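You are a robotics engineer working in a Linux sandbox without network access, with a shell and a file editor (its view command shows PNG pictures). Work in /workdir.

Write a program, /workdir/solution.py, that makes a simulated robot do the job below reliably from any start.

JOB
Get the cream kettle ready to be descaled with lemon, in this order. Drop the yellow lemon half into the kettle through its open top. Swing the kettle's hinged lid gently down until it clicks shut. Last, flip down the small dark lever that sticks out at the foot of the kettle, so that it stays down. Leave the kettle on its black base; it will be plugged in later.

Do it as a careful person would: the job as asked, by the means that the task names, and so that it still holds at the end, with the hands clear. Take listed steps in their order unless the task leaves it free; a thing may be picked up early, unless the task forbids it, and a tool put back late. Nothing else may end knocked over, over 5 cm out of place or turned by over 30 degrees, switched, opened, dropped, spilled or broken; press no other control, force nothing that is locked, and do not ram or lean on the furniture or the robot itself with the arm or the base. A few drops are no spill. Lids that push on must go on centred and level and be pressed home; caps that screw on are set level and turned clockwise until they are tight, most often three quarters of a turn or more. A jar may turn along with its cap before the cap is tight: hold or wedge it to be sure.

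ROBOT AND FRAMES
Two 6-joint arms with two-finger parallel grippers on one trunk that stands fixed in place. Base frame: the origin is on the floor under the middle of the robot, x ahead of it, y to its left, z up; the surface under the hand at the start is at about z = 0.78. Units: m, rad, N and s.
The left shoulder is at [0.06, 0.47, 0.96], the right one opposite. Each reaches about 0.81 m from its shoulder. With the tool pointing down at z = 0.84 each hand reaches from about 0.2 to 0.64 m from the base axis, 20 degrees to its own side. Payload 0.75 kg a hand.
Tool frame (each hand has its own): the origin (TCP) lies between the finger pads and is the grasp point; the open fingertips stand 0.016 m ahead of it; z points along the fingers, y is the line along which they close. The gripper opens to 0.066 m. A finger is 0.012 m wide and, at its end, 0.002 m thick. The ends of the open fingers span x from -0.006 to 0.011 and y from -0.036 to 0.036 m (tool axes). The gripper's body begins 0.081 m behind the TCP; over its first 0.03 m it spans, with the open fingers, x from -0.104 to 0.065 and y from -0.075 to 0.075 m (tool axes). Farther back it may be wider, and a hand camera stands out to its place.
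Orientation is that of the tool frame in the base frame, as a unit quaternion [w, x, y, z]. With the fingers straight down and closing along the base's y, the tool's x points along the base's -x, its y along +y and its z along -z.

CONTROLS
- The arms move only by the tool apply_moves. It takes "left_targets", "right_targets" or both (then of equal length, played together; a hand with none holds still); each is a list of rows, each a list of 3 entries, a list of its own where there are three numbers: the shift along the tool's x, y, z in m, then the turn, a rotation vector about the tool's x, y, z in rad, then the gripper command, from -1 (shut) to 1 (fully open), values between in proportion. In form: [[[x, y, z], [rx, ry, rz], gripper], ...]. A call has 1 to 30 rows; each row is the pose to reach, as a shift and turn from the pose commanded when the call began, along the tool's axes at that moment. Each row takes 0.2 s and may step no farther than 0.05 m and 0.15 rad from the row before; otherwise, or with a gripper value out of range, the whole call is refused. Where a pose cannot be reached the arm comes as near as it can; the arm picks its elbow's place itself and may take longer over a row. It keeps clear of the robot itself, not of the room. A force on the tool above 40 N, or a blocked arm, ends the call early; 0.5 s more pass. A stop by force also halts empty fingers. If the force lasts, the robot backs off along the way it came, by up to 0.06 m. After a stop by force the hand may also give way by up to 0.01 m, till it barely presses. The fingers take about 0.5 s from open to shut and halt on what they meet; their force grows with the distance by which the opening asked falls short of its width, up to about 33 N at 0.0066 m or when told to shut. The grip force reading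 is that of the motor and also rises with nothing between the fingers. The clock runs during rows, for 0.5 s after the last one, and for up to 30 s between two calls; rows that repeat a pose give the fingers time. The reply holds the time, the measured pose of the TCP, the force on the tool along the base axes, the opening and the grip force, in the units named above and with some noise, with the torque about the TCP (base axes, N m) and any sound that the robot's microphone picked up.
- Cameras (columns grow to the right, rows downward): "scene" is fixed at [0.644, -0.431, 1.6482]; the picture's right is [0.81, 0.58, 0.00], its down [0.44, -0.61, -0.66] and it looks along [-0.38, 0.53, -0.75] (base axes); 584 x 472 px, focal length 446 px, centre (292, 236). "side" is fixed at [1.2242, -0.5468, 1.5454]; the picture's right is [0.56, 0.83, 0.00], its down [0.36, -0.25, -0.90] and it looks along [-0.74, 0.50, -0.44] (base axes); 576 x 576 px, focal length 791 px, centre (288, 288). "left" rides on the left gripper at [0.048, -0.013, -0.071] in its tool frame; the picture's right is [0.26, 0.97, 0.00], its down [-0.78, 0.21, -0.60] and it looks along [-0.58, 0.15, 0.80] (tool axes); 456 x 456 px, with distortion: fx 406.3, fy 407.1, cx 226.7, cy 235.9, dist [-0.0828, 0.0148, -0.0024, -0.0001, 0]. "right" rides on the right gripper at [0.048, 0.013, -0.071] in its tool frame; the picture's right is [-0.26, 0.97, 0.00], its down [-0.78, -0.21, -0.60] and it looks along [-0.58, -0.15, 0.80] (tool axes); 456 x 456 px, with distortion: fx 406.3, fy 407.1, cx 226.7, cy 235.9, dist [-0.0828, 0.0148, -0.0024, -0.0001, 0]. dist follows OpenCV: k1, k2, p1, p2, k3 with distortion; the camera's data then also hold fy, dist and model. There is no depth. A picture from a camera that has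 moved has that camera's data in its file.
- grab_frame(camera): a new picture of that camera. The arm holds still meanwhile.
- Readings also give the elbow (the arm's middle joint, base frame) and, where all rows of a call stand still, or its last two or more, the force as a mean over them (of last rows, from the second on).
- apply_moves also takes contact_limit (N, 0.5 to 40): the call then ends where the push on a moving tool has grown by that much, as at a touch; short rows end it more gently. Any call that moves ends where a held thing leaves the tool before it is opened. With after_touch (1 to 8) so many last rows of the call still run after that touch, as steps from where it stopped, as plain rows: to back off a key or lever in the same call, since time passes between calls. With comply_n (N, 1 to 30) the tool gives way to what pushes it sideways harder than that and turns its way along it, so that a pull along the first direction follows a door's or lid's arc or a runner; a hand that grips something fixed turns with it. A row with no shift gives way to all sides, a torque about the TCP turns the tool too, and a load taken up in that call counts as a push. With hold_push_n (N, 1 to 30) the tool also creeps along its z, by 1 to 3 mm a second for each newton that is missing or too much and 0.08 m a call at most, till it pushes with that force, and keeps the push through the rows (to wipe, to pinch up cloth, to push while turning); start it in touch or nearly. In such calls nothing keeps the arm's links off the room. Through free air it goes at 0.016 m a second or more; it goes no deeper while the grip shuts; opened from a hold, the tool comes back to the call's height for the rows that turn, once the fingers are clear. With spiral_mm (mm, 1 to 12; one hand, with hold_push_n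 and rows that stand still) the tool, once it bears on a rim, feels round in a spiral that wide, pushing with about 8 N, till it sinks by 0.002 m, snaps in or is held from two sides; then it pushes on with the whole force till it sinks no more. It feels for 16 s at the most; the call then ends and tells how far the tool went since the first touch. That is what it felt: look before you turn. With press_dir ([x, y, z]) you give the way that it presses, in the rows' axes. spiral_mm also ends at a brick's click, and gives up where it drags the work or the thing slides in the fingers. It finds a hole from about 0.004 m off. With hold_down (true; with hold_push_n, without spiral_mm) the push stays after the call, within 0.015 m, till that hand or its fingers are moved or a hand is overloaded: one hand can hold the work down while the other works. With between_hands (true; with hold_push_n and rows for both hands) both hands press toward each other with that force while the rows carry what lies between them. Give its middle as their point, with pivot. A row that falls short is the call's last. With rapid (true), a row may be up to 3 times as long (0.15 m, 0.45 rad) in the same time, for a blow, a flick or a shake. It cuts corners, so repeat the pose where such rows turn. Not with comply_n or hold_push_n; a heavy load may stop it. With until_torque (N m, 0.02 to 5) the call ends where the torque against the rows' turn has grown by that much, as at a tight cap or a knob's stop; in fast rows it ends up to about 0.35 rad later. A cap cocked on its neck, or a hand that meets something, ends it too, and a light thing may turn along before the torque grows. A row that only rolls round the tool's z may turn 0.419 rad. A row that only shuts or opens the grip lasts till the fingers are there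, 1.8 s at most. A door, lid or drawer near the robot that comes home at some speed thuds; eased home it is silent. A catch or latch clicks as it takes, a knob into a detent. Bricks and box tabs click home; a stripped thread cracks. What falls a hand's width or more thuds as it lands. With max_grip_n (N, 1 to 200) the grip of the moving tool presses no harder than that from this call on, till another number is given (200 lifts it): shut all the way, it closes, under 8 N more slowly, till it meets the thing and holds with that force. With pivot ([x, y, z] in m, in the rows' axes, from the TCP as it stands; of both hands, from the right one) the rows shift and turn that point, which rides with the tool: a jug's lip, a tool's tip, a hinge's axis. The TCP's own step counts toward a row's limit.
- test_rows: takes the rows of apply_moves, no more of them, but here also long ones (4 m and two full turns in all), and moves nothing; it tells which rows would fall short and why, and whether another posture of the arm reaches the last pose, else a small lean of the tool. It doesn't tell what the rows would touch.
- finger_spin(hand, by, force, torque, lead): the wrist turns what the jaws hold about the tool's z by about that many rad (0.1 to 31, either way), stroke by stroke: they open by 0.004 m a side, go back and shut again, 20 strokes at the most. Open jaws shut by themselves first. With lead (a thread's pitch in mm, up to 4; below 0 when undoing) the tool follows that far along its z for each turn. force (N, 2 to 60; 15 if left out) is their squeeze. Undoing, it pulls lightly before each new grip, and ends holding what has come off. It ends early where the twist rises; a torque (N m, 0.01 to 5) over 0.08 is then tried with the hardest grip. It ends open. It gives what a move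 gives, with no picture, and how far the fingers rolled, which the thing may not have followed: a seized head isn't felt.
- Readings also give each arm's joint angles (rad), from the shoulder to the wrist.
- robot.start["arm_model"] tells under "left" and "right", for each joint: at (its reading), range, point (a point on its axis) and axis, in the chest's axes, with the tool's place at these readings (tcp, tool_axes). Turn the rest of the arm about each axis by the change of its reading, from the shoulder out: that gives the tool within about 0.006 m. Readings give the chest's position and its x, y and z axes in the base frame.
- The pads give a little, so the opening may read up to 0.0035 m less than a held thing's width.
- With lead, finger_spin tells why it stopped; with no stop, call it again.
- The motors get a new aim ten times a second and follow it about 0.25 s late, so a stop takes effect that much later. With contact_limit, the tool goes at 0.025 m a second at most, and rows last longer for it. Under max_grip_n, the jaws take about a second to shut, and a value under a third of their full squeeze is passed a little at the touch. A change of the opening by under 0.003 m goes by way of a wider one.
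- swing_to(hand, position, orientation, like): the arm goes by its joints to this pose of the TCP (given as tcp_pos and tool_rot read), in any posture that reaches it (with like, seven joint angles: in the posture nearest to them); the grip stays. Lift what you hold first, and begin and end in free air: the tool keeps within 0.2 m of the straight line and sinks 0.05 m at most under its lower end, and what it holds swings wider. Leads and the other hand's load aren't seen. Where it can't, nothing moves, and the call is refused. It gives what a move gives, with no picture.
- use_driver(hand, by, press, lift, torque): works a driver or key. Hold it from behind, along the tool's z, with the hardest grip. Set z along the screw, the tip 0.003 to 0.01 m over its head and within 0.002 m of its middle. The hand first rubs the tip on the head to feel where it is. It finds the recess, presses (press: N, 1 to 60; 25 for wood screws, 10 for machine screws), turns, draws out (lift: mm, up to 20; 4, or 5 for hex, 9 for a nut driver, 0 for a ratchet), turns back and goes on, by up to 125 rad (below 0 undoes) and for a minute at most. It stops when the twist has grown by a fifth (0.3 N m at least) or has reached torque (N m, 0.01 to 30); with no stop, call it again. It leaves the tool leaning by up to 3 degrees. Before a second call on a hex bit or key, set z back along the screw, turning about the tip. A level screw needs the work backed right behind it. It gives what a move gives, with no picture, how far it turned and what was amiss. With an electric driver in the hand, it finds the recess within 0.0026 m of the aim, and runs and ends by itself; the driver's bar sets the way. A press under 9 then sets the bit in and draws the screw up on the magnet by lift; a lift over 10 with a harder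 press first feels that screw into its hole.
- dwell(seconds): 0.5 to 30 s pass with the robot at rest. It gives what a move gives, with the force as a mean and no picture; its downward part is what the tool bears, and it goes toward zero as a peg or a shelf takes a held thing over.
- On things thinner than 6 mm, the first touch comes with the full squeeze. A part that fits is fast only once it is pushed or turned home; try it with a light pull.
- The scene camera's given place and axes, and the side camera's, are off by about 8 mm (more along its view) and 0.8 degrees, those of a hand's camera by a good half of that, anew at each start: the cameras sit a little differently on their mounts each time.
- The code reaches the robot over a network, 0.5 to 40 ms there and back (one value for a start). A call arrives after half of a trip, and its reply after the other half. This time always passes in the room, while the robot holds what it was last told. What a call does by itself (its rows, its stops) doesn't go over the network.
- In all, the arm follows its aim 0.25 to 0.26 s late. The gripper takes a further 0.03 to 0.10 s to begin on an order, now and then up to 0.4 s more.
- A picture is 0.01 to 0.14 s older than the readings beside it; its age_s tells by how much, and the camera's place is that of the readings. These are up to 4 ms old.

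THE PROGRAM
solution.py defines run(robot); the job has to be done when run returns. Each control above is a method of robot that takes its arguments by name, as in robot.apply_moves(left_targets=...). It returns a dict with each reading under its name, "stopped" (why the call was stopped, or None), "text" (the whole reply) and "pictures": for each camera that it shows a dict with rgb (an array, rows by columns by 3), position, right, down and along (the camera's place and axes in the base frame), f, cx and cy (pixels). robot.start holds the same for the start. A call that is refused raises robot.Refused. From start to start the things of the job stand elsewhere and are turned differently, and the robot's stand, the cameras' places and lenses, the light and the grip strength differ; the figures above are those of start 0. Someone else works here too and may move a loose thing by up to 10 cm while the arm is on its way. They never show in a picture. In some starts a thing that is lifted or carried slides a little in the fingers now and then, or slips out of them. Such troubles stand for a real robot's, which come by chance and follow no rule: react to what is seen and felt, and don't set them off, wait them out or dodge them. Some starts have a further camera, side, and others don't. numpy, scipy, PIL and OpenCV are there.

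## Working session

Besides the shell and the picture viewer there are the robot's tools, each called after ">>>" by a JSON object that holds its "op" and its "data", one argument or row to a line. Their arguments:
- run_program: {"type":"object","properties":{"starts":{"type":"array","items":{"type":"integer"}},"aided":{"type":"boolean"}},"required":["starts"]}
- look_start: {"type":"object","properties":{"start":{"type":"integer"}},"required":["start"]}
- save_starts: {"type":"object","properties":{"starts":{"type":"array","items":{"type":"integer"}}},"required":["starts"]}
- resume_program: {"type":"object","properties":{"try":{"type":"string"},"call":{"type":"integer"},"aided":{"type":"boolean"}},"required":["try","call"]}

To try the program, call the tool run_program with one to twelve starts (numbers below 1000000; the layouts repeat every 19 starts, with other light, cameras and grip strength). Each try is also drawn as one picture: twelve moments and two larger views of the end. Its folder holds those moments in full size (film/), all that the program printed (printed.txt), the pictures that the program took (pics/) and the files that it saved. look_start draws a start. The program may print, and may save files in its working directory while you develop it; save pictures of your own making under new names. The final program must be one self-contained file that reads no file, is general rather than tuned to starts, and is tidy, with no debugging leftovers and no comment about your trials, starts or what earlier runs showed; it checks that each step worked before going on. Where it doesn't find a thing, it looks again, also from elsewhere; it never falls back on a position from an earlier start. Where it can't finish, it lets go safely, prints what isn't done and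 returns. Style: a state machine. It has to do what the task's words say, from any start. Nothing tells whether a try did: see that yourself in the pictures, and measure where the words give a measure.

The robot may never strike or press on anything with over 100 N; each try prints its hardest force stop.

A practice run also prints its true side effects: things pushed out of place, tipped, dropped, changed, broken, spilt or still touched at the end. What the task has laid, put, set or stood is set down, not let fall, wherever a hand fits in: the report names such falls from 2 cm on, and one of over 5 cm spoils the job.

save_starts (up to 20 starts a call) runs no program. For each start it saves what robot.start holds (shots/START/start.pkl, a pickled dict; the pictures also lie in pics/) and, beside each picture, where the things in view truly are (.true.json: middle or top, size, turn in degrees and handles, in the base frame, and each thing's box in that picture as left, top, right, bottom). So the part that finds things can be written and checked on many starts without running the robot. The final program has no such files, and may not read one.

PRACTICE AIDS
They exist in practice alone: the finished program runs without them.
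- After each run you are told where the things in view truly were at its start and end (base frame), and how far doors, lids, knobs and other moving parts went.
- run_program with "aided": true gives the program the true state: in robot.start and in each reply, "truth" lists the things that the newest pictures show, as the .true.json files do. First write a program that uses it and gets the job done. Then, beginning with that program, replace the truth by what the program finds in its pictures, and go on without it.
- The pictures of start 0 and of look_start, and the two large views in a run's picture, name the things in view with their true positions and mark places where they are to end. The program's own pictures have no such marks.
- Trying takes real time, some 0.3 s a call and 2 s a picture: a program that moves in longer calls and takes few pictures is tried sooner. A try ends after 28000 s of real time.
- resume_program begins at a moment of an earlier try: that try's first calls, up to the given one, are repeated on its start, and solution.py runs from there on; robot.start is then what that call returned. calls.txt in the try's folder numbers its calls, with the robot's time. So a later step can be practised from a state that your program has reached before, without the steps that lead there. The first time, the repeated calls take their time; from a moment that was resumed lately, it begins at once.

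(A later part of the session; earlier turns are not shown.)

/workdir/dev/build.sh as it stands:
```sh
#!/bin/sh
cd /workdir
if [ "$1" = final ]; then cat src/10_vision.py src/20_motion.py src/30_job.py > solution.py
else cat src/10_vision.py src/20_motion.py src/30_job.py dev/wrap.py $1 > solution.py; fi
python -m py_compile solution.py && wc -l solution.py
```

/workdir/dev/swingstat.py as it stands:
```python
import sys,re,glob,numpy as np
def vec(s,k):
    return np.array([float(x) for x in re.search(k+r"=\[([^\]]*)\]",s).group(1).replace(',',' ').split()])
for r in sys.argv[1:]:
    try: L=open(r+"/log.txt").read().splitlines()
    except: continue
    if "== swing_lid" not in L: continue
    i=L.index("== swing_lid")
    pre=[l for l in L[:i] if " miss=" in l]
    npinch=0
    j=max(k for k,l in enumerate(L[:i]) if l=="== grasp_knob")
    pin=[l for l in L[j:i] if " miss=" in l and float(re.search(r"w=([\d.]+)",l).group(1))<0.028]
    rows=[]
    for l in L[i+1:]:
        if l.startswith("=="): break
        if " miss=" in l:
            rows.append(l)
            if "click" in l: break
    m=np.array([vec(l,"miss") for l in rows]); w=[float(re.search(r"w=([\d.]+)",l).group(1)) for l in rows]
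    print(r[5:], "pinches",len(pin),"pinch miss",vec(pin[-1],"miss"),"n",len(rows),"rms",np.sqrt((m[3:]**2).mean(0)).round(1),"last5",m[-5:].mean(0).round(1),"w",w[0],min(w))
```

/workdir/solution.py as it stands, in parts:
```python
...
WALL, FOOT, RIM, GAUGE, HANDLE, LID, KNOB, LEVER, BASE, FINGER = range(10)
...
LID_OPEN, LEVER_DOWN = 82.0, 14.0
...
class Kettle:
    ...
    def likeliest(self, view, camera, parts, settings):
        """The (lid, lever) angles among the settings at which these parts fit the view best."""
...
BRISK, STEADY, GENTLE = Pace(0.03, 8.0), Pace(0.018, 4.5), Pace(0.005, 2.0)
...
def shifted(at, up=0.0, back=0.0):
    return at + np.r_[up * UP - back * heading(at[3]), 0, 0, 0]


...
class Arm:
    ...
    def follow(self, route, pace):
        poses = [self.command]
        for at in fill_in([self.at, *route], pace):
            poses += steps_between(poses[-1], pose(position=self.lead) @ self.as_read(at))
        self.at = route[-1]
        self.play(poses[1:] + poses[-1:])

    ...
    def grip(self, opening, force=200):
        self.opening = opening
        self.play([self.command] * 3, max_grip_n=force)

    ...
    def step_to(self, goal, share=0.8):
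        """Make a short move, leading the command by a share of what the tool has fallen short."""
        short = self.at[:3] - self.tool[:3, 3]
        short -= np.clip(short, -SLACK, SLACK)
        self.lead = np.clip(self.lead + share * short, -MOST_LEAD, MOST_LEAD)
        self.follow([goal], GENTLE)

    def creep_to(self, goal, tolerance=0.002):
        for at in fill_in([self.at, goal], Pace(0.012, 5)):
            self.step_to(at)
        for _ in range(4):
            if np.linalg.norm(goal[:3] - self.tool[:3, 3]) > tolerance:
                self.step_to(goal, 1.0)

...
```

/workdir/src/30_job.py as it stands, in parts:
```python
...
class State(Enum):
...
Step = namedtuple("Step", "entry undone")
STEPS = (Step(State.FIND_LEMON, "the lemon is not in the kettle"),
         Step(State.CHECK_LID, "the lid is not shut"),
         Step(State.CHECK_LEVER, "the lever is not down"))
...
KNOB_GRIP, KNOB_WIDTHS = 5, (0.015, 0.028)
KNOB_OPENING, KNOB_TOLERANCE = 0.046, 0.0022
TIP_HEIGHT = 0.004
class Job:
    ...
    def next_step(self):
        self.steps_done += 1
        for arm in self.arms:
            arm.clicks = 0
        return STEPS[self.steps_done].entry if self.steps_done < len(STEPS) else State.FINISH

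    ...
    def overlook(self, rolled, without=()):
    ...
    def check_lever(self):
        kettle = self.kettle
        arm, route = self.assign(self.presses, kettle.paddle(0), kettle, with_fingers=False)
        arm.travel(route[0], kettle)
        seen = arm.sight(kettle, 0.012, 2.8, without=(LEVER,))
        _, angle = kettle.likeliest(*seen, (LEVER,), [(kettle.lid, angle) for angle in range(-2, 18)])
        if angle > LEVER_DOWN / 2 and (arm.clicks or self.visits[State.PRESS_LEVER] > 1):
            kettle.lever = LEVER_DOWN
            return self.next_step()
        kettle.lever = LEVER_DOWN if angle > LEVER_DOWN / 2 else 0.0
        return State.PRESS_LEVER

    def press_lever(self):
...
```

>>> {"op": "run_program", "data": {
  "starts": [200,216,220,204],
  "aided": true
}}

```text
start 200: the program ran to its end; ended at 235 s after 143 calls; force stops 0; side effects: none; picture: runs/019_start200/film.png
truly, at the start (base frame, m): lemon half middle [0.469, 0.21, 0.797], turned -79.0 degrees; kettle middle [0.52, -0.031, 0.894], turned -90.0 degrees; kettle lid middle [0.521, -0.053, 1.052], turned to 81.8 degrees (shut 0.0, open 82.0); kettle switch middle [0.423, -0.056, 0.818], turned to 0.0 degrees (shut 0.0, open 14.0); kettle base plug middle [0.488, -0.33, 0.801], turned -90.0 degrees
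truly, at the end (base frame, m): lemon half middle [0.538, -0.033, 0.827], turned -110.0 degrees; kettle middle [0.52, -0.028, 0.894], turned -92.0 degrees; kettle lid middle [0.521, 0.0, 0.995], turned to -0.0 degrees (shut 0.0, open 82.0); kettle switch middle [0.423, -0.048, 0.809], turned to 14.0 degrees (shut 0.0, open 14.0); kettle base plug middle [0.488, -0.33, 0.801], turned -90.0 degrees
truly, parts that move: kettle lid turns from 0 (shut) to 82 (open) degrees: 81.8 at the start, -0 to 82 on the way, -0 at the end; kettle switch turns from 0 (shut) to 14 (open) degrees: 0 at the start, 0 to 14 on the way, 14 at the end
maxF 27.0 [LEMON] check_lid grasp_knob grasp_knob grasp_knob grasp_knob swing_lid check_lid [LEVER]

start 216: the program ran to its end; ended at 249 s after 151 calls; force stops 0; side effects: none; picture: runs/019_start216/film.png
truly, at the start (base frame, m): lemon half middle [0.526, 0.193, 0.797], turned -11.0 degrees; kettle middle [0.52, -0.082, 0.894], turned -90.0 degrees; kettle lid middle [0.521, -0.103, 1.052], turned to 81.8 degrees (shut 0.0, open 82.0); kettle switch middle [0.423, -0.106, 0.818], turned to 0.0 degrees (shut 0.0, open 14.0)
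truly, at the end (base frame, m): lemon half middle [0.542, -0.089, 0.827], turned -8.0 degrees; kettle middle [0.519, -0.079, 0.894], turned -89.0 degrees; kettle lid middle [0.519, -0.051, 0.995], turned to -0.0 degrees (shut 0.0, open 82.0); kettle switch middle [0.424, -0.105, 0.809], turned to 14.0 degrees (shut 0.0, open 14.0); kettle base plug middle [0.488, -0.38, 0.801], turned -90.0 degrees
truly, parts that move: kettle lid turns from 0 (shut) to 82 (open) degrees: 81.8 at the start, -0 to 82 on the way, -0 at the end; kettle switch turns from 0 (shut) to 14 (open) degrees: 0 at the start, 0 to 14 on the way, 14 at the end; right table drawer slides from 0 (shut) to 320 (open) mm: 0 at the start, 0 to 0 on the way, 0 at the end
maxF 22.5 find_kettle find_lemon reach_lemon grasp_lemon reach_lemon grasp_lemon carry_lemon drop_lemon check_lemon check_lid grasp_knob grasp_knob grasp_knob grasp_knob swing_lid check_lid [LEVER]

start 220: the program ran to its end; ended at 238 s after 146 calls; force stops 0; side effects: none; picture: runs/019_start220/film.png
truly, at the start (base frame, m): lemon half middle [0.407, 0.1, 0.797], turned 135.0 degrees; kettle middle [0.47, -0.082, 0.894], turned -90.0 degrees; kettle lid middle [0.471, -0.103, 1.052], turned to 81.8 degrees (shut 0.0, open 82.0); kettle switch middle [0.373, -0.106, 0.818], turned to 0.0 degrees (shut 0.0, open 14.0)
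truly, at the end (base frame, m): lemon half middle [0.489, -0.091, 0.827], turned 170.0 degrees; kettle middle [0.469, -0.081, 0.894], turned -90.0 degrees; kettle lid middle [0.469, -0.053, 0.995], turned to -0.0 degrees (shut 0.0, open 82.0); kettle switch middle [0.373, -0.104, 0.809], turned to 14.0 degrees (shut 0.0, open 14.0); kettle base plug middle [0.438, -0.38, 0.801], turned -90.0 degrees; kettle base cord middle [0.451, -0.251, 0.789]
truly, parts that move: kettle lid turns from 0 (shut) to 82 (open) degrees: 81.8 at the start, -0 to 82 on the way, -0 at the end; kettle switch turns from 0 (shut) to 14 (open) degrees: 0 at the start, 0 to 14 on the way, 14 at the end; right table drawer slides from 0 (shut) to 320 (open) mm: 0 at the start, 0 to 0 on the way, 0 at the end
maxF 23.7 [LEMON] check_lid grasp_knob grasp_knob grasp_knob grasp_knob swing_lid check_lid [LEVER]

start 204: the program ran to its end; ended at 187 s after 114 calls; force stops 0; side effects: none; picture: runs/019_start204/film.png
truly, at the start (base frame, m): lemon half middle [0.397, 0.173, 0.797], turned -149.0 degrees; kettle middle [0.47, -0.081, 0.894], turned -90.0 degrees; kettle lid middle [0.471, -0.103, 1.052], turned to 81.8 degrees (shut 0.0, open 82.0); kettle switch middle [0.373, -0.106, 0.818], turned to 0.0 degrees (shut 0.0, open 14.0); kettle base cord middle [0.451, -0.251, 0.789]; kettle base plug middle [0.438, -0.38, 0.801], turned -90.0 degrees
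truly, at the end (base frame, m): lemon half middle [0.491, -0.087, 0.827], turned -148.0 degrees; kettle middle [0.467, -0.078, 0.894], turned -93.0 degrees; kettle lid middle [0.469, -0.05, 0.995], turned to -0.0 degrees (shut 0.0, open 82.0); kettle switch middle [0.37, -0.095, 0.809], turned to 14.0 degrees (shut 0.0, open 14.0); kettle base plug middle [0.438, -0.38, 0.801], turned -90.0 degrees; kettle base cord middle [0.451, -0.251, 0.789]
truly, parts that move: kettle lid turns from 0 (shut) to 82 (open) degrees: 81.8 at the start, 0 to 82 on the way, -0 at the end; kettle switch turns from 0 (shut) to 14 (open) degrees: 0 at the start, 0 to 14 on the way, 14 at the end; right table drawer slides from 0 (shut) to 320 (open) mm: 0 at the start, 0 to 0 on the way, 0 at the end
maxF 25.2 [LEMON] check_lid grasp_knob grasp_knob swing_lid check_lid [LEVER]
```

```bash
cd /workdir && python dev/swingstat.py runs/019_* 2>/dev/null; for r in runs/019_*; do echo $r; awk '/== grasp_knob/{f=1} /== swing_lid/{f=0} f' $r/log.txt | grep -E 'w=0.02|lid=' | grep -B1 -E 'w=0.02' | cut -c1-170 | grep -v '^--'; done
```

```text
019_start200 pinches 1 pinch miss [-0.3  2.2 -0.5] n 18 rms [0.8 0.9 1.7] last5 [0.4 0.8 1.5] w 0.0232 0.0232
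019_start204 pinches 1 pinch miss [ 0.  -0.6  0.2] n 18 rms [0.8 1.6 1.6] last5 [-1.2  2.5  2.6] w 0.0237 0.0237
019_start216 pinches 1 pinch miss [ 2.2 -1.8  0.2] n 17 rms [1.7 1.3 1.5] last5 [0.6 0.6 1.4] w 0.0232 0.0232
019_start220 pinches 1 pinch miss [ 0.7 -2.1  0.4] n 18 rms [1.5 1.  1.5] last5 [0.9 0.1 1.9] w 0.0232 0.0232
runs/019_start200
 53 ['right'] half=[0.539, -0.035, 0.827]/0 kettle=[0.52, -0.031, 0.894]/0 lid=[0.52, -0.074, 1.072]/81.8 switch=[0.423, -0.056, 0.818]/0.0
 57 t=97.8 r n=3 p=[ 0.5216 -0.0755  1.0785] miss=[-0.2  1.7  0.5] lead=[0. 0. 2.] ang=[77. 60.  0.] w=0.0232 gf=6.5 F=[-5.1, -2.8, 2.3] 
 69 ['right'] half=[0.539, -0.035, 0.827]/0 kettle=[0.52, -0.031, 0.894]/0 lid=[0.52, -0.074, 1.072]/81.7 switch=[0.424, -0.056, 0.818]/0.0
 73 t=123.0 r n=3 p=[ 0.5211 -0.0764  1.0784] miss=[-1.2  0.9  0.4] lead=[0. 0. 2.] ang=[83. 60.  0.] w=0.0233 gf=6.5 F=[8.5, 3.6, 6.9] 
 84 ['right'] half=[0.539, -0.035, 0.827]/0 kettle=[0.52, -0.031, 0.894]/0 lid=[0.52, -0.074, 1.072]/82.0 switch=[0.424, -0.056, 0.818]/0.0
 88 t=147.6 r n=3 p=[ 0.5214 -0.0761  1.077 ] miss=[-0.4  1.1 -1. ] lead=[0. 0. 2.] ang=[77. 60.  0.] w=0.0229 gf=6.5 F=[-9.1, -3.0, 0.7] 
100 ['right'] half=[0.539, -0.035, 0.827]/0 kettle=[0.52, -0.031, 0.894]/0 lid=[0.52, -0.074, 1.072]/81.9 switch=[0.424, -0.056, 0.818]/0.0
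104 t=173.5 r n=3 p=[ 0.5219 -0.0751  1.0775] miss=[-0.3  2.2 -0.5] lead=[0. 0. 2.] ang=[83. 60.  0.] w=0.0232 gf=6.0 F=[-4.8, -1.5, 1.7] 
runs/019_start204
 54 ['right'] half=[0.494, -0.089, 0.827]/0 kettle=[0.47, -0.081, 0.894]/0 lid=[0.47, -0.124, 1.072]/81.8 switch=[0.373, -0.106, 0.818]/0.0
 58 t=98.5 r n=3 p=[ 0.4673 -0.1305  1.0796] miss=[-0.1 -1.1  1.2] lead=[0. 0. 2.] ang=[89. 55.  0.] w=0.0236 gf=7.0 F=[-3.0, -0.8, 0.3] 
 69 ['right'] half=[0.494, -0.089, 0.827]/0 kettle=[0.47, -0.082, 0.894]/0 lid=[0.47, -0.125, 1.072]/82.0 switch=[0.373, -0.105, 0.818]/0.0
 73 t=123.2 r n=3 p=[ 0.4675 -0.13    1.0786] miss=[ 0.  -0.6  0.2] lead=[0. 0. 2.] ang=[89. 55.  0.] w=0.0237 gf=4.2 F=[-9.4, -3.9, -0.1] 
runs/019_start216
 60 ['right'] half=[0.543, -0.092, 0.827]/0 kettle=[0.52, -0.082, 0.894]/0 lid=[0.52, -0.124, 1.072]/81.8 switch=[0.423, -0.106, 0.818]/0.0
 65 t=110.7 r n=3 p=[ 0.5197 -0.1284  1.0789] miss=[ 1.5 -2.1  0.5] lead=[0. 0. 2.] ang=[83. 55.  0.] w=0.0235 gf=3.5 F=[-6.8, -0.6, 0.4] 
 76 ['right'] half=[0.543, -0.092, 0.827]/0 kettle=[0.52, -0.082, 0.894]/0 lid=[0.52, -0.125, 1.072]/81.8 switch=[0.423, -0.106, 0.818]/0.0
 80 t=135.7 r n=3 p=[ 0.5192 -0.1279  1.0828] miss=[ 0.7 -1.6  4.4] lead=[0. 0. 2.] ang=[89. 55.  0.] w=0.0234 gf=6.9 F=[-1.3, -1.7, 2.2] 
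 91 ['right'] half=[0.542, -0.094, 0.827]/0 kettle=[0.52, -0.083, 0.894]/0 lid=[0.519, -0.126, 1.072]/81.9 switch=[0.423, -0.105, 0.818]/0.0
 95 t=160.6 r n=3 p=[ 0.5193 -0.1287  1.0809] miss=[ 0.8 -2.4  2.5] lead=[0. 0. 2.] ang=[89. 55.  0.] w=0.0234 gf=7.3 F=[-1.6, -2.1, 0.7] 
107 ['right'] half=[0.542, -0.096, 0.827]/0 kettle=[0.519, -0.084, 0.894]/0 lid=[0.518, -0.127, 1.072]/82.0 switch=[0.422, -0.104, 0.818]/0.0
111 t=186.4 r n=3 p=[ 0.5208 -0.1281  1.0786] miss=[ 2.2 -1.8  0.2] lead=[0. 0. 2.] ang=[89. 55.  0.] w=0.0232 gf=6.5 F=[0.9, 1.1, 0.5] 
runs/019_start220
 54 ['right'] half=[0.49, -0.093, 0.827]/0 kettle=[0.47, -0.082, 0.894]/0 lid=[0.47, -0.124, 1.072]/81.8 switch=[0.373, -0.106, 0.818]/0.0
 58 t=97.8 r n=3 p=[ 0.478  -0.1261  1.0783] miss=[ 0.2 -2.4 -0.1] lead=[0. 0. 2.] ang=[89. 55.  0.] w=0.0235 gf=6.1 F=[-1.8, -1.5, 0.5] 
 70 ['right'] half=[0.489, -0.093, 0.827]/0 kettle=[0.47, -0.083, 0.894]/0 lid=[0.469, -0.125, 1.072]/81.9 switch=[0.373, -0.105, 0.818]/0.0
 74 t=123.3 r n=3 p=[ 0.4789 -0.1246  1.0791] miss=[ 1.1 -1.   0.7] lead=[0. 0. 2.] ang=[89. 55.  0.] w=0.0235 gf=6.6 F=[-7.7, -2.1, 0.4] 
 85 ['right'] half=[0.489, -0.093, 0.827]/0 kettle=[0.47, -0.083, 0.894]/0 lid=[0.469, -0.126, 1.072]/82.0 switch=[0.373, -0.105, 0.818]/0.0
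 91 t=150.3 r n=3 p=[ 0.4782 -0.125   1.078 ] miss=[ 0.3 -1.3 -0.4] lead=[0. 0. 2.] ang=[89. 55.  0.] w=0.0232 gf=6.8 F=[-7.9, -3.4, -0.2] 
102 ['right'] half=[0.489, -0.094, 0.827]/0 kettle=[0.469, -0.084, 0.894]/0 lid=[0.468, -0.127, 1.072]/81.7 switch=[0.372, -0.105, 0.818]/0.0
106 t=175.2 r n=3 p=[ 0.4786 -0.1257  1.0788] miss=[ 0.7 -2.1  0.4] lead=[0. 0. 2.] ang=[89. 55.  0.] w=0.0232 gf=6.2 F=[-1.7, -1.5, 0.5] 
```

```bash
cd /workdir && sed -i 's/KNOB_OPENING, KNOB_TOLERANCE = 0.046, 0.0022/KNOB_OPENING, KNOB_TOLERANCE = 0.046, 0.0028/' src/30_job.py && python - <<'EOF'
import glob,re,numpy as np
pre=[];post=[];lid=[]
for r in sorted(glob.glob('runs/01[2-9]_*')):
    L=open(r+'/log.txt').read().splitlines(); st=''; pressed=False
    for l in L:
        if l.startswith('=='): st=l[3:]; pressed|= st=='press_lever'
        if 'likeliest' in l:
            sup=np.array(eval(l[l.index('['):])); best=float(l.split(')')[1].split()[0])
            if st=='check_lever':
                up,down=sup[:10].max(),sup[10:].max()
                (post if pressed else pre).append((round(down-up,2),up,down,r[5:]))
            else: lid.append((round(sup[:5].max()-sup[5:].max(),2),sup[:5].max(),best,r[5:]))
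print('pre',sorted(pre)[-5:]); print('post',sorted(post)[:8]); print('lid',sorted(lid)[:8], len(lid))
EOF
grep -h -A6 '== check_lever' runs/017_start222/log.txt | grep likeliest; sed -n '/== press_lever/,/== check_lever/p' runs/017_start222/log.txt | cut -c1-200
```

```text
pre [(np.float64(-0.26), np.float64(0.57), np.float64(0.31), '012_start205'), (np.float64(-0.25), np.float64(0.58), np.float64(0.33), '012_start203'), (np.float64(-0.23), np.float64(0.45), np.float64(0.22), '014_start221'), (np.float64(-0.16), np.float64(0.49), np.float64(0.33), '018_start107'), (np.float64(-0.09), np.float64(0.34), np.float64(0.25), '012_start202')]
post [(np.float64(0.02), np.float64(0.45), np.float64(0.47), '017_start223'), (np.float64(0.03), np.float64(0.45), np.float64(0.48), '017_start229'), (np.float64(0.05), np.float64(0.48), np.float64(0.53), '017_start224'), (np.float64(0.06), np.float64(0.45), np.float64(0.51), '012_start207'), (np.float64(0.06), np.float64(0.45), np.float64(0.51), '017_start226'), (np.float64(0.07), np.float64(0.47), np.float64(0.54), '019_start200'), (np.float64(0.08), np.float64(0.42), np.float64(0.5), '012_start210'), (np.float64(0.08), np.float64(0.42), np.float64(0.5), '014_start207')]
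lid [(np.float64(0.02), np.float64(0.34), 0.49, '018_start110'), (np.float64(0.1), np.float64(0.44), 0.44, '012_start201'), (np.float64(0.11), np.float64(0.37), 0.37, '018_start108'), (np.float64(0.11), np.float64(0.4), 0.4, '012_start203'), (np.float64(0.11), np.float64(0.4), 0.4, '015_start217'), (np.float64(0.11), np.float64(0.42), 0.42, '012_start204'), (np.float64(0.11), np.float64(0.45), 0.45, '016_start212'), (np.float64(0.11), np.float64(0.45), 0.45, '018_start102')] 65
    likeliest (0.0, 1) 0.56 [0.48, 0.39, 0.42, 0.56, 0.49, 0.41, 0.37, 0.36, 0.35, 0.31, 0.28, 0.24, 0.23, 0.28, 0.24, 0.21, 0.24, 0.23, 0.22, 0.24]
    likeliest (0.0, 10) 0.56 [0.13, 0.18, 0.26, 0.3, 0.27, 0.25, 0.33, 0.43, 0.39, 0.45, 0.41, 0.5, 0.56, 0.44, 0.38, 0.46, 0.56, 0.54, 0.5, 0.46]
== press_lever
 84 t=133.6 r n=5 p=[ 0.3237 -0.1389  0.8708] miss=[-1.7 -2.8  1.6] lead=[0. 0. 0.] ang=[30. 45.  0.] w=0.0657 gf=0.1 F=[-7.5, -9.6, 4.6] 
 85 ['right']
    fit13 q=0.60 shift=[1.5 0.3 1.2] turn=[ 0.1  0.1 -0.1]
 86 t=140.9 r n=3 p=[ 0.3239 -0.136   0.872 ] miss=[-1.6  0.2  2.8] lead=[0. 0. 0.] ang=[30. 45.  0.] w=0.0 gf=12.2 F=[-1.3, -5.8, 3.4] 
 87 t=142.2 r n=4 p=[ 0.3588 -0.118   0.8617] miss=[-1.5 -1.5  2.5] lead=[0. 0. 0.] ang=[30. 45.  0.] w=0.0 gf=11.5 F=[-7.3, -10.1, 3.4] 
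 88 t=143.3 r n=3 p=[ 0.3605 -0.1168  0.8549] miss=[-1.9 -1.6  1.7] lead=[ 0.5  0.6 -1.4] ang=[30. 45.  0.] w=0.0 gf=12.0 F=[-8.0, -8.8, 5.3] 
 89 t=144.4 r n=3 p=[ 0.3646 -0.115   0.8476] miss=[-0.  -1.   0.4] lead=[ 1.4  1.2 -2.1] ang=[30. 45.  0.] w=0.0 gf=11.6 F=[-8.1, -8.4, 4.9] 
 90 t=145.5 r n=3 p=[ 0.3654 -0.1137  0.8406] miss=[0.8 0.3 1.4] lead=[ 1.4  1.3 -2.1] ang=[30. 45.  0.] w=0.0 gf=12.3 F=[-7.3, -9.1, 5.9] 
 91 t=146.5 r n=2 p=[ 0.3657 -0.1133  0.838 ] miss=[1.1 0.7 1.8] lead=[ 1.4  1.3 -2.1] ang=[30. 45.  0.] w=0.0 gf=11.4 F=[-5.5, -7.7, 6.0] 
 92 t=147.4 r n=2 p=[ 0.3657 -0.1128  0.8353] miss=[1.1 1.2 2.1] lead=[ 1.3  1.3 -2.1] ang=[30. 45.  0.] w=0.0 gf=12.4 F=[-3.3, -6.0, 3.9]  heard: click
 93 t=148.7 r n=4 p=[ 0.3568 -0.1195  0.8762] miss=[ 0.9 -0.6 -7. ] lead=[0. 0. 0.] ang=[30. 45.  0.] w=0.0 gf=11.7 F=[7.6, 11.3, -7.3] 
 94 t=150.2 r n=3 p=[ 0.3556 -0.1201  0.8751] miss=[-0.3 -1.2 -8.1] lead=[0. 0. 0.] ang=[30. 45.  0.] w=0.0663 gf=0.1 F=[3.7, 6.7, -5.6] 
== check_lever
```

```bash
cd /workdir && python - <<'EOF'
import glob,re,numpy as np
for U,D in (((1,5),(14,19)),((0,5),(14,19)),((1,6),(12,19))):
  pre=[];post=[]
  for r in sorted(glob.glob('runs/01[2-9]_*')):
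    L=open(r+'/log.txt').read().splitlines(); st=''; pressed=False
    for l in L:
        if l.startswith('=='): st=l[3:]; pressed|= st=='press_lever'
        if 'likeliest' in l and st=='check_lever':
            sup=np.array(eval(l[l.index('['):]))
            up,down=sup[U[0]:U[1]].max(),sup[D[0]:D[1]].max()
            (post if pressed else pre).append((float(round(down-up,2)),r[5:]))
  print(U,D,len(pre),'pre',sorted(pre)[-4:]); print('   post',sorted(post)[:5])
EOF
grep -A3 '== check_lever' runs/012_start202/log.txt | cut -c1-200; grep likeliest runs/012_start202/log.txt runs/018_start107/log.txt
```

```text
(1, 5) (14, 19) 64 pre [(-0.29, '014_start218'), (-0.29, '014_start221'), (-0.26, '017_start223'), (-0.09, '012_start202')]
   post [(0.15, '012_start206'), (0.18, '014_start218'), (0.18, '017_start223'), (0.18, '017_start229'), (0.19, '012_start207')]
(0, 5) (14, 19) 64 pre [(-0.29, '014_start218'), (-0.29, '014_start221'), (-0.26, '017_start223'), (-0.09, '012_start202')]
   post [(0.15, '012_start206'), (0.18, '014_start218'), (0.18, '017_start223'), (0.18, '017_start229'), (0.19, '012_start207')]
(1, 6) (12, 19) 64 pre [(-0.26, '012_start205'), (-0.26, '017_start223'), (-0.25, '012_start203'), (-0.09, '012_start202')]
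   post [(0.18, '014_start218'), (0.19, '017_start229'), (0.2, '014_start207'), (0.21, '012_start207'), (0.21, '017_start223')]
== check_lever
 89 t=140.9 r n=10 p=[ 0.2859 -0.1097  0.9002] miss=[3.  1.6 1. ] lead=[0. 0. 0.] ang=[29. 45.  0.] w=0.0659 gf=0.0 F=[1.3, 1.8, 5.4] 
 90 ['right']
    fit14 q=0.63 shift=[-16.1 -18.    2.8] turn=[-2.2  4.1 -4.7]
--
== check_lever
104 t=165.0 r n=4 p=[ 0.2851 -0.113   0.8865] miss=[  2.2  -1.7 -12.7] lead=[0. 0. 0.] ang=[29. 45.  0.] w=0.0657 gf=0.0 F=[4.8, 11.9, -6.3] 
105 ['right']
    fit16 q=0.70 shift=[-0.6 -0.2 -0.7] turn=[-0.2  0.1  0.1]
runs/012_start202/log.txt:    likeliest (0, 0.0) 0.5 [0.5, 0.41, 0.27, 0.22, 0.19, 0.17, 0.18, 0.15, 0.1, 0.09, 0.09, 0.1, 0.1, 0.14, 0.14, 0.12, 0.13, 0.14, 0.08, 0.09]
runs/012_start202/log.txt:    likeliest (0.0, 0) 0.34 [0.23, 0.23, 0.34, 0.33, 0.26, 0.23, 0.2, 0.2, 0.19, 0.19, 0.19, 0.18, 0.18, 0.16, 0.17, 0.2, 0.2, 0.22, 0.25, 0.23]
runs/012_start202/log.txt:    likeliest (0.0, 14) 0.6 [0.14, 0.16, 0.21, 0.24, 0.32, 0.36, 0.41, 0.49, 0.43, 0.49, 0.43, 0.51, 0.54, 0.46, 0.42, 0.52, 0.6, 0.56, 0.46, 0.46]
runs/018_start107/log.txt:    likeliest (0, 0.0) 0.44 [0.44, 0.34, 0.22, 0.19, 0.16, 0.16, 0.17, 0.15, 0.11, 0.11, 0.1, 0.1, 0.1, 0.12, 0.15, 0.11, 0.12, 0.09, 0.11, 0.08]
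runs/018_start107/log.txt:    likeliest (0.0, 1) 0.49 [0.37, 0.31, 0.38, 0.49, 0.47, 0.45, 0.44, 0.43, 0.42, 0.38, 0.33, 0.27, 0.21, 0.21, 0.18, 0.19, 0.17, 0.15, 0.13, 0.12]
runs/018_start107/log.txt:    likeliest (0.0, 10) 0.53 [0.14, 0.2, 0.28, 0.29, 0.27, 0.28, 0.32, 0.43, 0.39, 0.41, 0.4, 0.46, 0.53, 0.43, 0.36, 0.41, 0.49, 0.47, 0.42, 0.4]
```

```bash
cd /workdir && python - <<'EOF'
p='src/30_job.py'
s=open(p).read()
def rep(a,b):
    global s
    assert s.count(a)==1,(a,s.count(a))
    s=s.replace(a,b)
rep('''        _, angle = kettle.likeliest(*seen, (LEVER,), [(kettle.lid, angle) for angle in range(-2, 18)])
        if angle > LEVER_DOWN / 2 and (arm.clicks or self.visits[State.PRESS_LEVER] > 1):
            kettle.lever = LEVER_DOWN
            return self.next_step()
        kettle.lever = LEVER_DOWN if angle > LEVER_DOWN / 2 else 0.0
        return State.PRESS_LEVER
''','''        up_or_down = [(kettle.lid, angle) for angle in (*range(-1, 4), *range(10, 17))]
        is_down = kettle.likeliest(*seen, (LEVER,), up_or_down)[1] > LEVER_DOWN / 2
        kettle.lever = LEVER_DOWN if is_down else 0.0
        if is_down and (arm.clicks or self.visits[State.PRESS_LEVER] > 1):
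            return self.next_step()
        return State.PRESS_LEVER
''')
docs={
 'find_kettle':"Find the kettle, and bring the fixed cameras into line with each other on it.",
 'find_lemon':"Look for the lemon on the counter. If it is gone after a grasp, it may be in the kettle.",
 'reach_lemon':"Bring a hand over the lemon, following it if it has been moved.",
 'grasp_lemon':"Look once more from close by, then grasp the lemon and lift it.",
 'carry_lemon':"Bring the lemon over the kettle's open top.",
 'drop_lemon':"Let the lemon go, noting whether it hung over the opening.",
 'check_lemon':"Go on only if the lemon shows inside the kettle.",
 'check_lid':"Go on only if the lid has been swung down and is seen to be shut.",
 'grasp_knob':"Pinch the lid's knob lightly, so that it can turn between the fingertips.",
 'swing_lid':"Lead the knob slowly along its arc till the lid clicks.",
 'check_lever':"Go on only if the lever has been pressed and is seen to stay down.",
 'press_lever':"Press the lever down with the shut fingertips, a little at a time, till it clicks.",
 'recover':"Go on with what is still held, or else let go and look anew.",
 'finish':"Empty and park the hands, and tell what is left undone.",
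}
for k,d in docs.items():
    rep(f"    def {k}(self):\n", f'    def {k}(self):\n        """{d}"""\n')
open(p,'w').write(s)
EOF
dev/build.sh final; python -m pyflakes solution.py 2>&1 | head; python -m pycodestyle --max-line-length=120 solution.py 2>&1 | head; awk 'length>118{print FILENAME": "FNR": "length}' solution.py
python - <<'EOF'
import ast,re,collections
src=open('/workdir/solution.py').read(); t=ast.parse(src)
names=set()
for n in ast.walk(t):
    if isinstance(n,(ast.FunctionDef,ast.ClassDef)): names.add(n.name)
    if isinstance(n,ast.Name) and isinstance(n.ctx,ast.Store): names.add(n.id)
    if isinstance(n,ast.Attribute) and isinstance(n.ctx,ast.Store): names.add(n.attr)
    if isinstance(n,ast.alias): names.add(n.asname or n.name)
    if isinstance(n,ast.arg): names.add(n.arg)
print([n for n in sorted(names) if len(re.findall(r'\b'+re.escape(n)+r'\b',src))<2])
print(re.findall(r'open\(|imwrite|pickle|truth|start \d|trial',src))
EOF
sed -n '/^class State/,$p' solution.py
```

```text
1265 solution.py
python3.13: No module named pyflakes
python3.13: No module named pycodestyle
['carry_lemon', 'check_lemon', 'check_lever', 'check_lid', 'drop_lemon', 'find_kettle', 'find_lemon', 'grasp_knob', 'grasp_lemon', 'press_lever', 'reach_lemon', 'recover', 'swing_lid']
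[]
class State(Enum):
    FIND_KETTLE = auto()
    FIND_LEMON = auto()
    REACH_LEMON = auto()
    GRASP_LEMON = auto()
    CARRY_LEMON = auto()
    DROP_LEMON = auto()
    CHECK_LEMON = auto()
    CHECK_LID = auto()
    GRASP_KNOB = auto()
    SWING_LID = auto()
    CHECK_LEVER = auto()
    PRESS_LEVER = auto()
    RECOVER = auto()
    FINISH = auto()


Step = namedtuple("Step", "entry undone")

STEPS = (Step(State.FIND_LEMON, "the lemon is not in the kettle"),
         Step(State.CHECK_LID, "the lid is not shut"),
         Step(State.CHECK_LEVER, "the lever is not down"))
MOST_VISITS = 10

# Points in the tool frame, grip forces in N, and the openings that a held thing gives.
FINGERTIPS = np.array([0.0035, 0, 0.016])
LEMON_HOVER, LEMON_NEAR = np.array([-0.045, 0, 0.125]), np.array([-0.012, 0, 0.052])
KNOB_PINCH, KNOB_NEAR, KNOB_FAR = (np.array([0.003, 0, 0.007 + gap]) for gap in (0, 0.016, 0.04))
PRESS_POINT = np.array([0.0084, 0, 0.016])
LEMON_GRIP, LEMON_WIDTHS = 14, (0.02, 0.06)
KNOB_GRIP, KNOB_WIDTHS = 5, (0.015, 0.028)
KNOB_OPENING, KNOB_TOLERANCE = 0.046, 0.0028
TIP_HEIGHT = 0.004


class Job:
    """The state machine. Each state is a method that gives the next state."""

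    def __init__(self, robot):
        self.robot = robot
        self.arms = [Arm(robot, "left"), Arm(robot, "right")]
        self.cameras = {name: View(picture).camera for name, picture in robot.start["pictures"].items()
                        if name not in ("left", "right")}
        self.kettle = self.lemon = self.picked_at = self.trouble = None
        self.empty_places = []
        self.dropped_in = False
        self.steps_done = 0
        self.visits = Counter()

    def run(self):
        state = State.FIND_KETTLE
        while state is not State.FINISH and self.visits[state] < MOST_VISITS:
            self.visits[state] += 1
            try:
                state = getattr(self, state.name.lower())()
            except (Setback, self.robot.Refused) as trouble:
                print(f"{state.name}: {trouble}")
                self.trouble, state = trouble, State.RECOVER
        self.finish()

    def next_step(self):
        self.steps_done += 1
        for arm in self.arms:
            arm.clicks = 0
        return STEPS[self.steps_done].entry if self.steps_done < len(STEPS) else State.FINISH

    # Looking, and choosing an arm

    def fixed_views(self):
        return {name: (View(self.robot.grab_frame(camera=name)["pictures"][name]), camera)
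                for name, camera in self.cameras.items()}

    def surveys(self):
        """Ever more views of the counter: as things are, with the arms aside, then from the hands."""
        yield self.fixed_views()
        for arm in self.arms:
            arm.park(self.kettle)
        yield self.fixed_views()
        for arm, place in itertools.product(self.arms, ((0.2, 35), (0.3, 60), (0.4, 45), (0.36, 15))):
            self.engage(arm).travel(arm.lookout(*place), self.kettle)
            yield {arm.side: arm.look()}

    def engage(self, arm):
        """Make this the working arm, and park the other."""
        for other in self.arms:
            if other is not arm:
                other.park(self.kettle)
        self.arm = arm
        return arm

    def assign(self, routes_for, near, kettle, with_fingers=True):
        """The arm nearest to a point that can follow one of routes_for(arm), and that route."""
        for arm in sorted(self.arms, key=lambda arm: np.linalg.norm(arm.shoulder - near)):
            route = arm.choose(routes_for(arm), kettle, with_fingers=with_fingers)
            if route is not None:
                return self.engage(arm), route
        raise Setback("neither hand can get there")

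    def overlooks(self, arm, rolled):
        """Stances in which the hand's camera shows the whole kettle, from a new angle after each setback."""
        foot = self.kettle.foot
        for swerve in np.roll((0, 8, -8), self.visits[State.RECOVER]):
            azimuth = arm.bearing_to(foot) + swerve
            if rolled:
                yield [shifted(stance(foot, azimuth, 62, -150 * arm.outward), 0.36, 0.18)]
            else:
                yield [shifted(stance(foot, azimuth, 15), 0.34, 0.23)]

    def overlook(self, rolled, without=()):
        arm = self.arm
        if not arm.mount_known:
            arm.find_mount(self.kettle)
        route = arm.choose(self.overlooks(arm, rolled), self.kettle)
        if route is None:
            raise Setback(f"the {arm.side} hand can't get a view of the kettle")
        arm.travel(route[0], self.kettle)
        return arm.sight(self.kettle, 0.016, 2.8, without)

    def find_kettle(self):
        """Find the kettle, and bring the fixed cameras into line with each other on it."""
        angles = (self.kettle.lid, self.kettle.lever) if self.kettle else (LID_OPEN, 0.0)
        for views in self.surveys():
            fits = {name: search_kettle(*seen, *angles) for name, seen in views.items()}
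            frames = {name: frame for name, (frame, quality) in fits.items() if quality > GOOD_FIT}
            if frames:
                best = frames[max(frames, key=lambda name: fits[name][1])]
                frames = {name: frame for name, frame in frames.items() if np.abs(frame - best).max() < 0.1}
                mean = np.mean(list(frames.values()), axis=0)
                self.kettle = Kettle(pose(turn("z", bearing(mean[:3, 0])), mean[:3, 3]), *angles)
                for name in frames.keys() & self.cameras.keys():
                    self.cameras[name] = self.kettle.frame @ inverse(frames[name]) @ self.cameras[name]
                return STEPS[self.steps_done].entry
        print("The kettle is nowhere in sight.")
        return State.FINISH

    # The lemon

    def lemons_outside(self, view, camera):
        """What may be the lemon, but for places that two close looks have shown to be empty."""
        return [(foot, blob) for foot, blob in find_lemons(view, camera)
                if not self.kettle.in_line_with_mouth(view, camera, blob)
                and sum(np.linalg.norm(foot - place) < 0.02 for place in self.empty_places) < 2]

    def find_lemon(self):
        """Look for the lemon on the counter. If it is gone after a grasp, it may be in the kettle."""
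        for views in self.surveys():
            found = [foot for seen in views.values() for foot, _ in self.lemons_outside(*seen)]
            if found:
                self.lemon = min(found, key=lambda foot: np.linalg.norm(foot - self.kettle.foot))
                return State.REACH_LEMON
        if self.dropped_in:
            return self.next_step()
        if self.picked_at is not None and self.visits[State.CHECK_LEMON] < 2:
            return State.CHECK_LEMON
        print("The lemon is nowhere in sight.")
        return State.FINISH

    def at_lemon(self, angles, held_at):
        return stance(self.lemon + TIP_HEIGHT * UP, *angles, held_at)

    def grasps(self, arm):
        """Routes down to the lemon. With the hand rolled over, its camera looks straight down on it."""
        for roll, tilt, swerve in itertools.product((-180, 0), (20, 32, 45), (-20, -35, -55, -75, 0, 25, 50)):
            angles = arm.bearing_to(self.lemon) + swerve * arm.outward, tilt, roll * arm.outward
            yield [self.at_lemon(angles, held_at) for held_at in (LEMON_HOVER, LEMON_NEAR, FINGERTIPS)]

    def spot_lemon(self):
        """Correct the lemon's place from the hand's view. Gives by how much, or None if it isn't seen."""
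        view, camera = self.arm.look()
        found = self.lemons_outside(view, camera)
        if not found:
            self.empty_places.append(self.lemon)
            return None
        foot, blob = found[0]
        if blob.whole:
            foot = fit_lemon(view, camera, foot, blob)
        rise = np.clip(0.7 * (foot[2] - COUNTER_Z), -0.006, 0.007)
        before, self.lemon, self.dropped_in = self.lemon, np.r_[foot[:2], COUNTER_Z + rise], False
        return np.linalg.norm((self.lemon - before)[:2])

    def reach_lemon(self):
        """Bring a hand over the lemon, following it if it has been moved."""
        spout_side = self.kettle.foot + 0.2 * heading(self.kettle.facing)
        sighted = None
        for _ in range(4):
            arm, route = self.assign(self.grasps, spout_side, self.kettle)
            if arm is not sighted:
                self.overlook(rolled=route[0][5] != 0)
                sighted = arm
            arm.travel(route[0], self.kettle)
            change = self.spot_lemon()
            if change is None:
                break
            if change < 0.025:
                return State.GRASP_LEMON
        return State.FIND_LEMON

    def grasp_lemon(self):
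        """Look once more from close by, then grasp the lemon and lift it."""
        arm = self.arm
        angles = arm.at[3:]
        arm.follow([self.at_lemon(angles, LEMON_NEAR)], STEADY)
        change = self.spot_lemon()
        if change is None or change > 0.015:
            arm.withdraw(0.08, 0.02)
            return State.FIND_LEMON if change is None else State.REACH_LEMON
        self.picked_at = self.at_lemon(angles, FINGERTIPS)
        arm.creep_to(shifted(self.picked_at, up=0.022), 0.004)
        arm.creep_to(self.picked_at, 0.004)
        arm.relax()
        arm.grip(0, LEMON_GRIP)
        if not arm.holds(LEMON_WIDTHS):
            raise Setback("the fingers missed the lemon")
        arm.withdraw(0.05, 0.0)
        return State.CARRY_LEMON

    def drops(self):
        """Routes that bring the fingertips just over the kettle's open top, clear of its lid."""
        arm, kettle = self.arm, self.kettle
        point = kettle.mouth + 0.006 * heading(kettle.facing)
        for height, tilt, swerve in itertools.product((0.03, 0.045), (42, 50, 58, 66, 74), (-12, -20, 0)):
            azimuth = arm.bearing_to(point) + swerve * arm.outward
            over = stance(point + height * UP, azimuth, tilt, self.picked_at[5], FINGERTIPS)
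            yield [shifted(over, 0.04, 0.13), shifted(over, 0.015, 0.03), over]

    def carry_lemon(self):
        """Bring the lemon over the kettle's open top."""
        arm = self.arm
        route = arm.choose(self.drops(), self.kettle)
        if route is None:
            raise Setback("the hand can't get over the kettle")
        arm.travel(route[0], self.kettle, STEADY)
        arm.step_to(route[0], 0.4)
        arm.follow(route[1:], STEADY)
        arm.creep_to(route[-1], 0.005)
        return State.DROP_LEMON

    def drop_lemon(self):
        """Let the lemon go, noting whether it hung over the opening."""
        arm = self.arm
        if not arm.holds(LEMON_WIDTHS):
            raise Setback("the lemon has left the fingers")
        view, camera = arm.look()
        self.dropped_in = any(self.kettle.in_line_with_mouth(view, camera, blob) for blob in view.yellow_blobs())
        arm.grip(FULL_OPENING)
        return State.CHECK_LEMON

    def peeks(self, arm):
        """Stances in which the hand's camera looks down into the kettle."""
        for back, up, tilt in ((0.04, 0.12, 50), (0.055, 0.125, 58), (0.068, 0.13, 64)):
            azimuth = arm.bearing_to(self.kettle.foot) - 12 * arm.outward
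            at = stance(self.kettle.mouth, azimuth, tilt, -175 * arm.outward, arm.mount[:3, 3])
            yield [shifted(at, up, back)]

    def check_lemon(self):
        """Go on only if the lemon shows inside the kettle."""
        arm = self.arm
        route = arm.choose(self.peeks(arm), self.kettle)
        if route is not None:
            arm.travel(route[0], self.kettle, STEADY)
            if self.kettle.shows_lemon(*arm.sight(self.kettle, 0.008, 2, least=FAIR_FIT)):
                return self.next_step()
        return State.FIND_LEMON

    # The lid

    def at_knob(self, angle, angles, held_at=KNOB_PINCH):
        return stance(self.kettle.knob(angle), *angles, held_at)

    def swings(self, arm):
        """Routes along the knob's arc, with the fingers closing along the hinge, or nearly."""
        for swerve, tilt in ((0, 55), (6, 55), (6, 60), (12, 60), (18, 60), (-8, 55), (-16, 55)):
            angles = self.kettle.facing + swerve * arm.outward, tilt, 0
            yield [self.at_knob(angle, angles) for angle in np.linspace(self.kettle.lid, 0, 5)]

    def assign_lid(self):
        behind = self.kettle.foot - 0.2 * heading(self.kettle.facing)
        return self.assign(self.swings, behind, Kettle(self.kettle.frame, lid=0), with_fingers=False)

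    def check_lid(self):
        """Go on only if the lid has been swung down and is seen to be shut."""
        kettle = self.kettle
        arm, _ = self.assign_lid()
        if not self.visits[State.GRASP_KNOB]:
            self.overlook(rolled=False)
            return State.GRASP_KNOB
        seen = self.overlook(rolled=False, without=(LID, KNOB))
        angles = [*range(12), *range(12, 80, 2), LID_OPEN]
        kettle.lid, _ = kettle.likeliest(*seen, (LID, KNOB), [(angle, kettle.lever) for angle in angles])
        if kettle.lid > LID_OPEN - 5:
            kettle.lid = LID_OPEN
        if kettle.lid <= 4 and (arm.clicks or self.visits[State.SWING_LID] > 1):
            kettle.lid = 0.0
            return self.next_step()
        return State.GRASP_KNOB

    def grasp_knob(self):
        """Pinch the lid's knob lightly, so that it can turn between the fingertips."""
        kettle = self.kettle
        arm, route = self.assign_lid()
        angles = route[0][3:]
        arm.travel(shifted(route[0], 0.025, 0.15), kettle)
        arm.sight(kettle, 0.012, 2.8)
        arm.follow([self.at_knob(kettle.lid, angles, KNOB_FAR)], STEADY)
        arm.sight(kettle, 0.005, 0.7)
        arm.grip(KNOB_OPENING)
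        arm.creep_to(self.at_knob(kettle.lid, angles, KNOB_NEAR), 0.003)
        arm.sight(kettle, 0.003, 0.4)
        arm.creep_to(route[0])
        arm.relax()
        arm.grip(0, KNOB_GRIP)
        if not arm.holds(KNOB_WIDTHS):
            raise Setback("the fingers missed the knob")
        # Too shallow a pinch loses the knob, and too deep a one jams the fingertips on the lid.
        across, _, along = apply(inverse(arm.tool), kettle.knob(kettle.lid)) - KNOB_PINCH
        if np.hypot(across, along) > KNOB_TOLERANCE and self.visits[State.GRASP_KNOB] < 4:
            self.let_go()
            return State.GRASP_KNOB
        return State.SWING_LID

    def swing_lid(self):
        """Lead the knob slowly along its arc till the lid clicks."""
        arm, kettle = self.arm, self.kettle
        pinch = apply(arm.tool, KNOB_PINCH)
        angle = min(range(int(LID_OPEN) + 1), key=lambda angle: np.linalg.norm(kettle.knob(angle) - pinch))
        arm.at = np.r_[arm.tool[:3, 3], arm.at[3:]]
        offset = arm.at[:3] - kettle.knob(angle)
        arm.clicks = 0
        while angle > -7 and arm.holds(KNOB_WIDTHS) and not (arm.clicks and angle < 10):
            angle -= 6 if angle > 12 else 2
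            arm.step_to(stance(kettle.knob(angle) + offset, *arm.at[3:]))
        kettle.lid = 0.0
        arm.relax()
        self.let_go()
        return State.CHECK_LID

    # The lever

    def presses(self, arm):
        """Routes from a stance that shows the lever to one with the fingertips on it."""
        inward = self.kettle.facing + LEVER_BEARING - 180
        for swerve, tilt in itertools.product((0, -15, 15, -30, 30), (45, 55)):
            press = stance(self.kettle.paddle(0), inward + swerve, tilt, 0, PRESS_POINT)
            yield [shifted(press, 0.06, 0.09), shifted(press, 0.03, 0.045), press]

    def check_lever(self):
        """Go on only if the lever has been pressed and is seen to stay down."""
        kettle = self.kettle
        arm, route = self.assign(self.presses, kettle.paddle(0), kettle, with_fingers=False)
        arm.travel(route[0], kettle)
        seen = arm.sight(kettle, 0.012, 2.8, without=(LEVER,))
        up_or_down = [(kettle.lid, angle) for angle in (*range(-1, 4), *range(10, 17))]
        is_down = kettle.likeliest(*seen, (LEVER,), up_or_down)[1] > LEVER_DOWN / 2
        kettle.lever = LEVER_DOWN if is_down else 0.0
        if is_down and (arm.clicks or self.visits[State.PRESS_LEVER] > 1):
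            return self.next_step()
        return State.PRESS_LEVER

    def press_lever(self):
        """Press the lever down with the shut fingertips, a little at a time, till it clicks."""
        kettle = self.kettle
        arm, (_, near, press) = self.assign(self.presses, kettle.paddle(0), kettle, with_fingers=False)
        arm.follow([near], STEADY)
        arm.sight(kettle, 0.005, 1)
        arm.grip(0, KNOB_GRIP)
        arm.follow([shifted(press, 0.02, 0.005)], STEADY)
        arm.creep_to(shifted(press, up=0.008), 0.002)
        arm.clicks = 0
        for depth in np.arange(0, 0.025, 0.003):
            arm.step_to(shifted(press, up=-depth), share=np.array([0.5, 0.5, 0]))
            if arm.clicks:
                break
        arm.withdraw(0.05, 0.01)
        arm.grip(FULL_OPENING)
        return State.CHECK_LEVER

    # Setbacks and the end

    def holds_lemon(self):
        return self.steps_done == 0 and self.arm.holds(LEMON_WIDTHS)

    def let_go(self):
        """Open the working hand and draw it away from what it was at."""
        arm = self.arm
        if self.steps_done < 2:
            arm.grip(KNOB_OPENING if self.steps_done == 1 else FULL_OPENING)
        if arm.at[2] < TRAVEL_Z - 0.03:
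            arm.withdraw(0.05, 0.05 * np.sin(np.radians(arm.at[4])))
        arm.grip(FULL_OPENING)

    def recover(self):
        """Go on with what is still held, or else let go and look anew."""
        if self.holds_lemon():
            return State.CARRY_LEMON
        if self.steps_done == 1 and self.arm.holds(KNOB_WIDTHS):
            return State.SWING_LID
        self.let_go()
        if isinstance(self.trouble, KettleLost) or self.kettle is None:
            self.arm.forget_errors()
            return State.FIND_KETTLE
        return STEPS[self.steps_done].entry

    def put_lemon_back(self):
        self.arm.travel(shifted(self.picked_at, up=0.06), self.kettle, STEADY)
        self.arm.creep_to(self.picked_at, 0.004)

    def finish(self):
        """Empty and park the hands, and tell what is left undone."""
        try:
            if self.holds_lemon():
                self.put_lemon_back()
            if self.arm.opening < FULL_OPENING:
                self.let_go()
            for arm in self.arms:
                arm.park(self.kettle)
        except (Setback, self.robot.Refused) as trouble:
            print(f"The hands are not parked: {trouble}")
        for step in STEPS[self.steps_done:]:
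            print(f"Not done: {step.undone}.")


def run(robot):
    Job(robot).run()
```

```bash
cd /workdir && python - <<'EOF'
p='src/30_job.py'
s=open(p).read()
def rep(a,b,n=1):
    global s
    assert s.count(a)==n,(a,s.count(a))
    s=s.replace(a,b)
rep('''        arm.grip(0, KNOB_GRIP)
        arm.follow([shifted(press, 0.02, 0.005)], STEADY)
        arm.creep_to(shifted(press, up=0.008), 0.002)
        arm.clicks = 0
        for depth in np.arange(0, 0.025, 0.003):
            arm.step_to(shifted(press, up=-depth), share=np.array([0.5, 0.5, 0]))
            if arm.clicks:
                break
''','''        arm.grip(0, KNOB_GRIP)
        arm.clicks = 0
        arm.follow([shifted(press, 0.02, 0.005)], STEADY)
        arm.creep_to(shifted(press, up=0.008), 0.002)
        for depth in np.arange(0, 0.025, 0.003):
            if arm.clicks:
                break
            arm.step_to(shifted(press, up=-depth), share=np.array([0.5, 0.5, 0]))
''')
rep('''         Step(State.CHECK_LEVER, "the lever is not down"))
''','''         Step(State.CHECK_LEVER, "the lever is not down"))
LEMON_STEP, LID_STEP, LEVER_STEP = range(len(STEPS))
''')
rep("        self.steps_done = 0\n","        self.step = LEMON_STEP\n")
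rep("self.steps_done == 0","self.step == LEMON_STEP")
rep("self.steps_done == 1","self.step == LID_STEP",2)
rep("self.steps_done < 2","self.step < LEVER_STEP")
s=s.replace("self.steps_done","self.step")
rep('''    def overlook(self, rolled, without=()):
''','''    def overlook(self, rolled, without=()):
        """Have the working arm measure its errors from a view of the whole kettle."""
''')
open(p,'w').write(s)
EOF
dev/build.sh final; grep -n "self.step\b" solution.py; cp -r src dev/src_v20; md5sum solution.py
```

```text
1267 solution.py
890:        self.step = LEMON_STEP
905:        self.step += 1
908:        return STEPS[self.step].entry if self.step < len(STEPS) else State.FINISH
976:                return STEPS[self.step].entry
1224:        return self.step == LEMON_STEP and self.arm.holds(LEMON_WIDTHS)
1229:        if self.step < LEVER_STEP:
1230:            arm.grip(KNOB_OPENING if self.step == LID_STEP else FULL_OPENING)
1239:        if self.step == LID_STEP and self.arm.holds(KNOB_WIDTHS):
1245:        return STEPS[self.step].entry
1262:        for step in STEPS[self.step:]:
31d3ef7a7f6340b0e083b16c421634d7  solution.py
```

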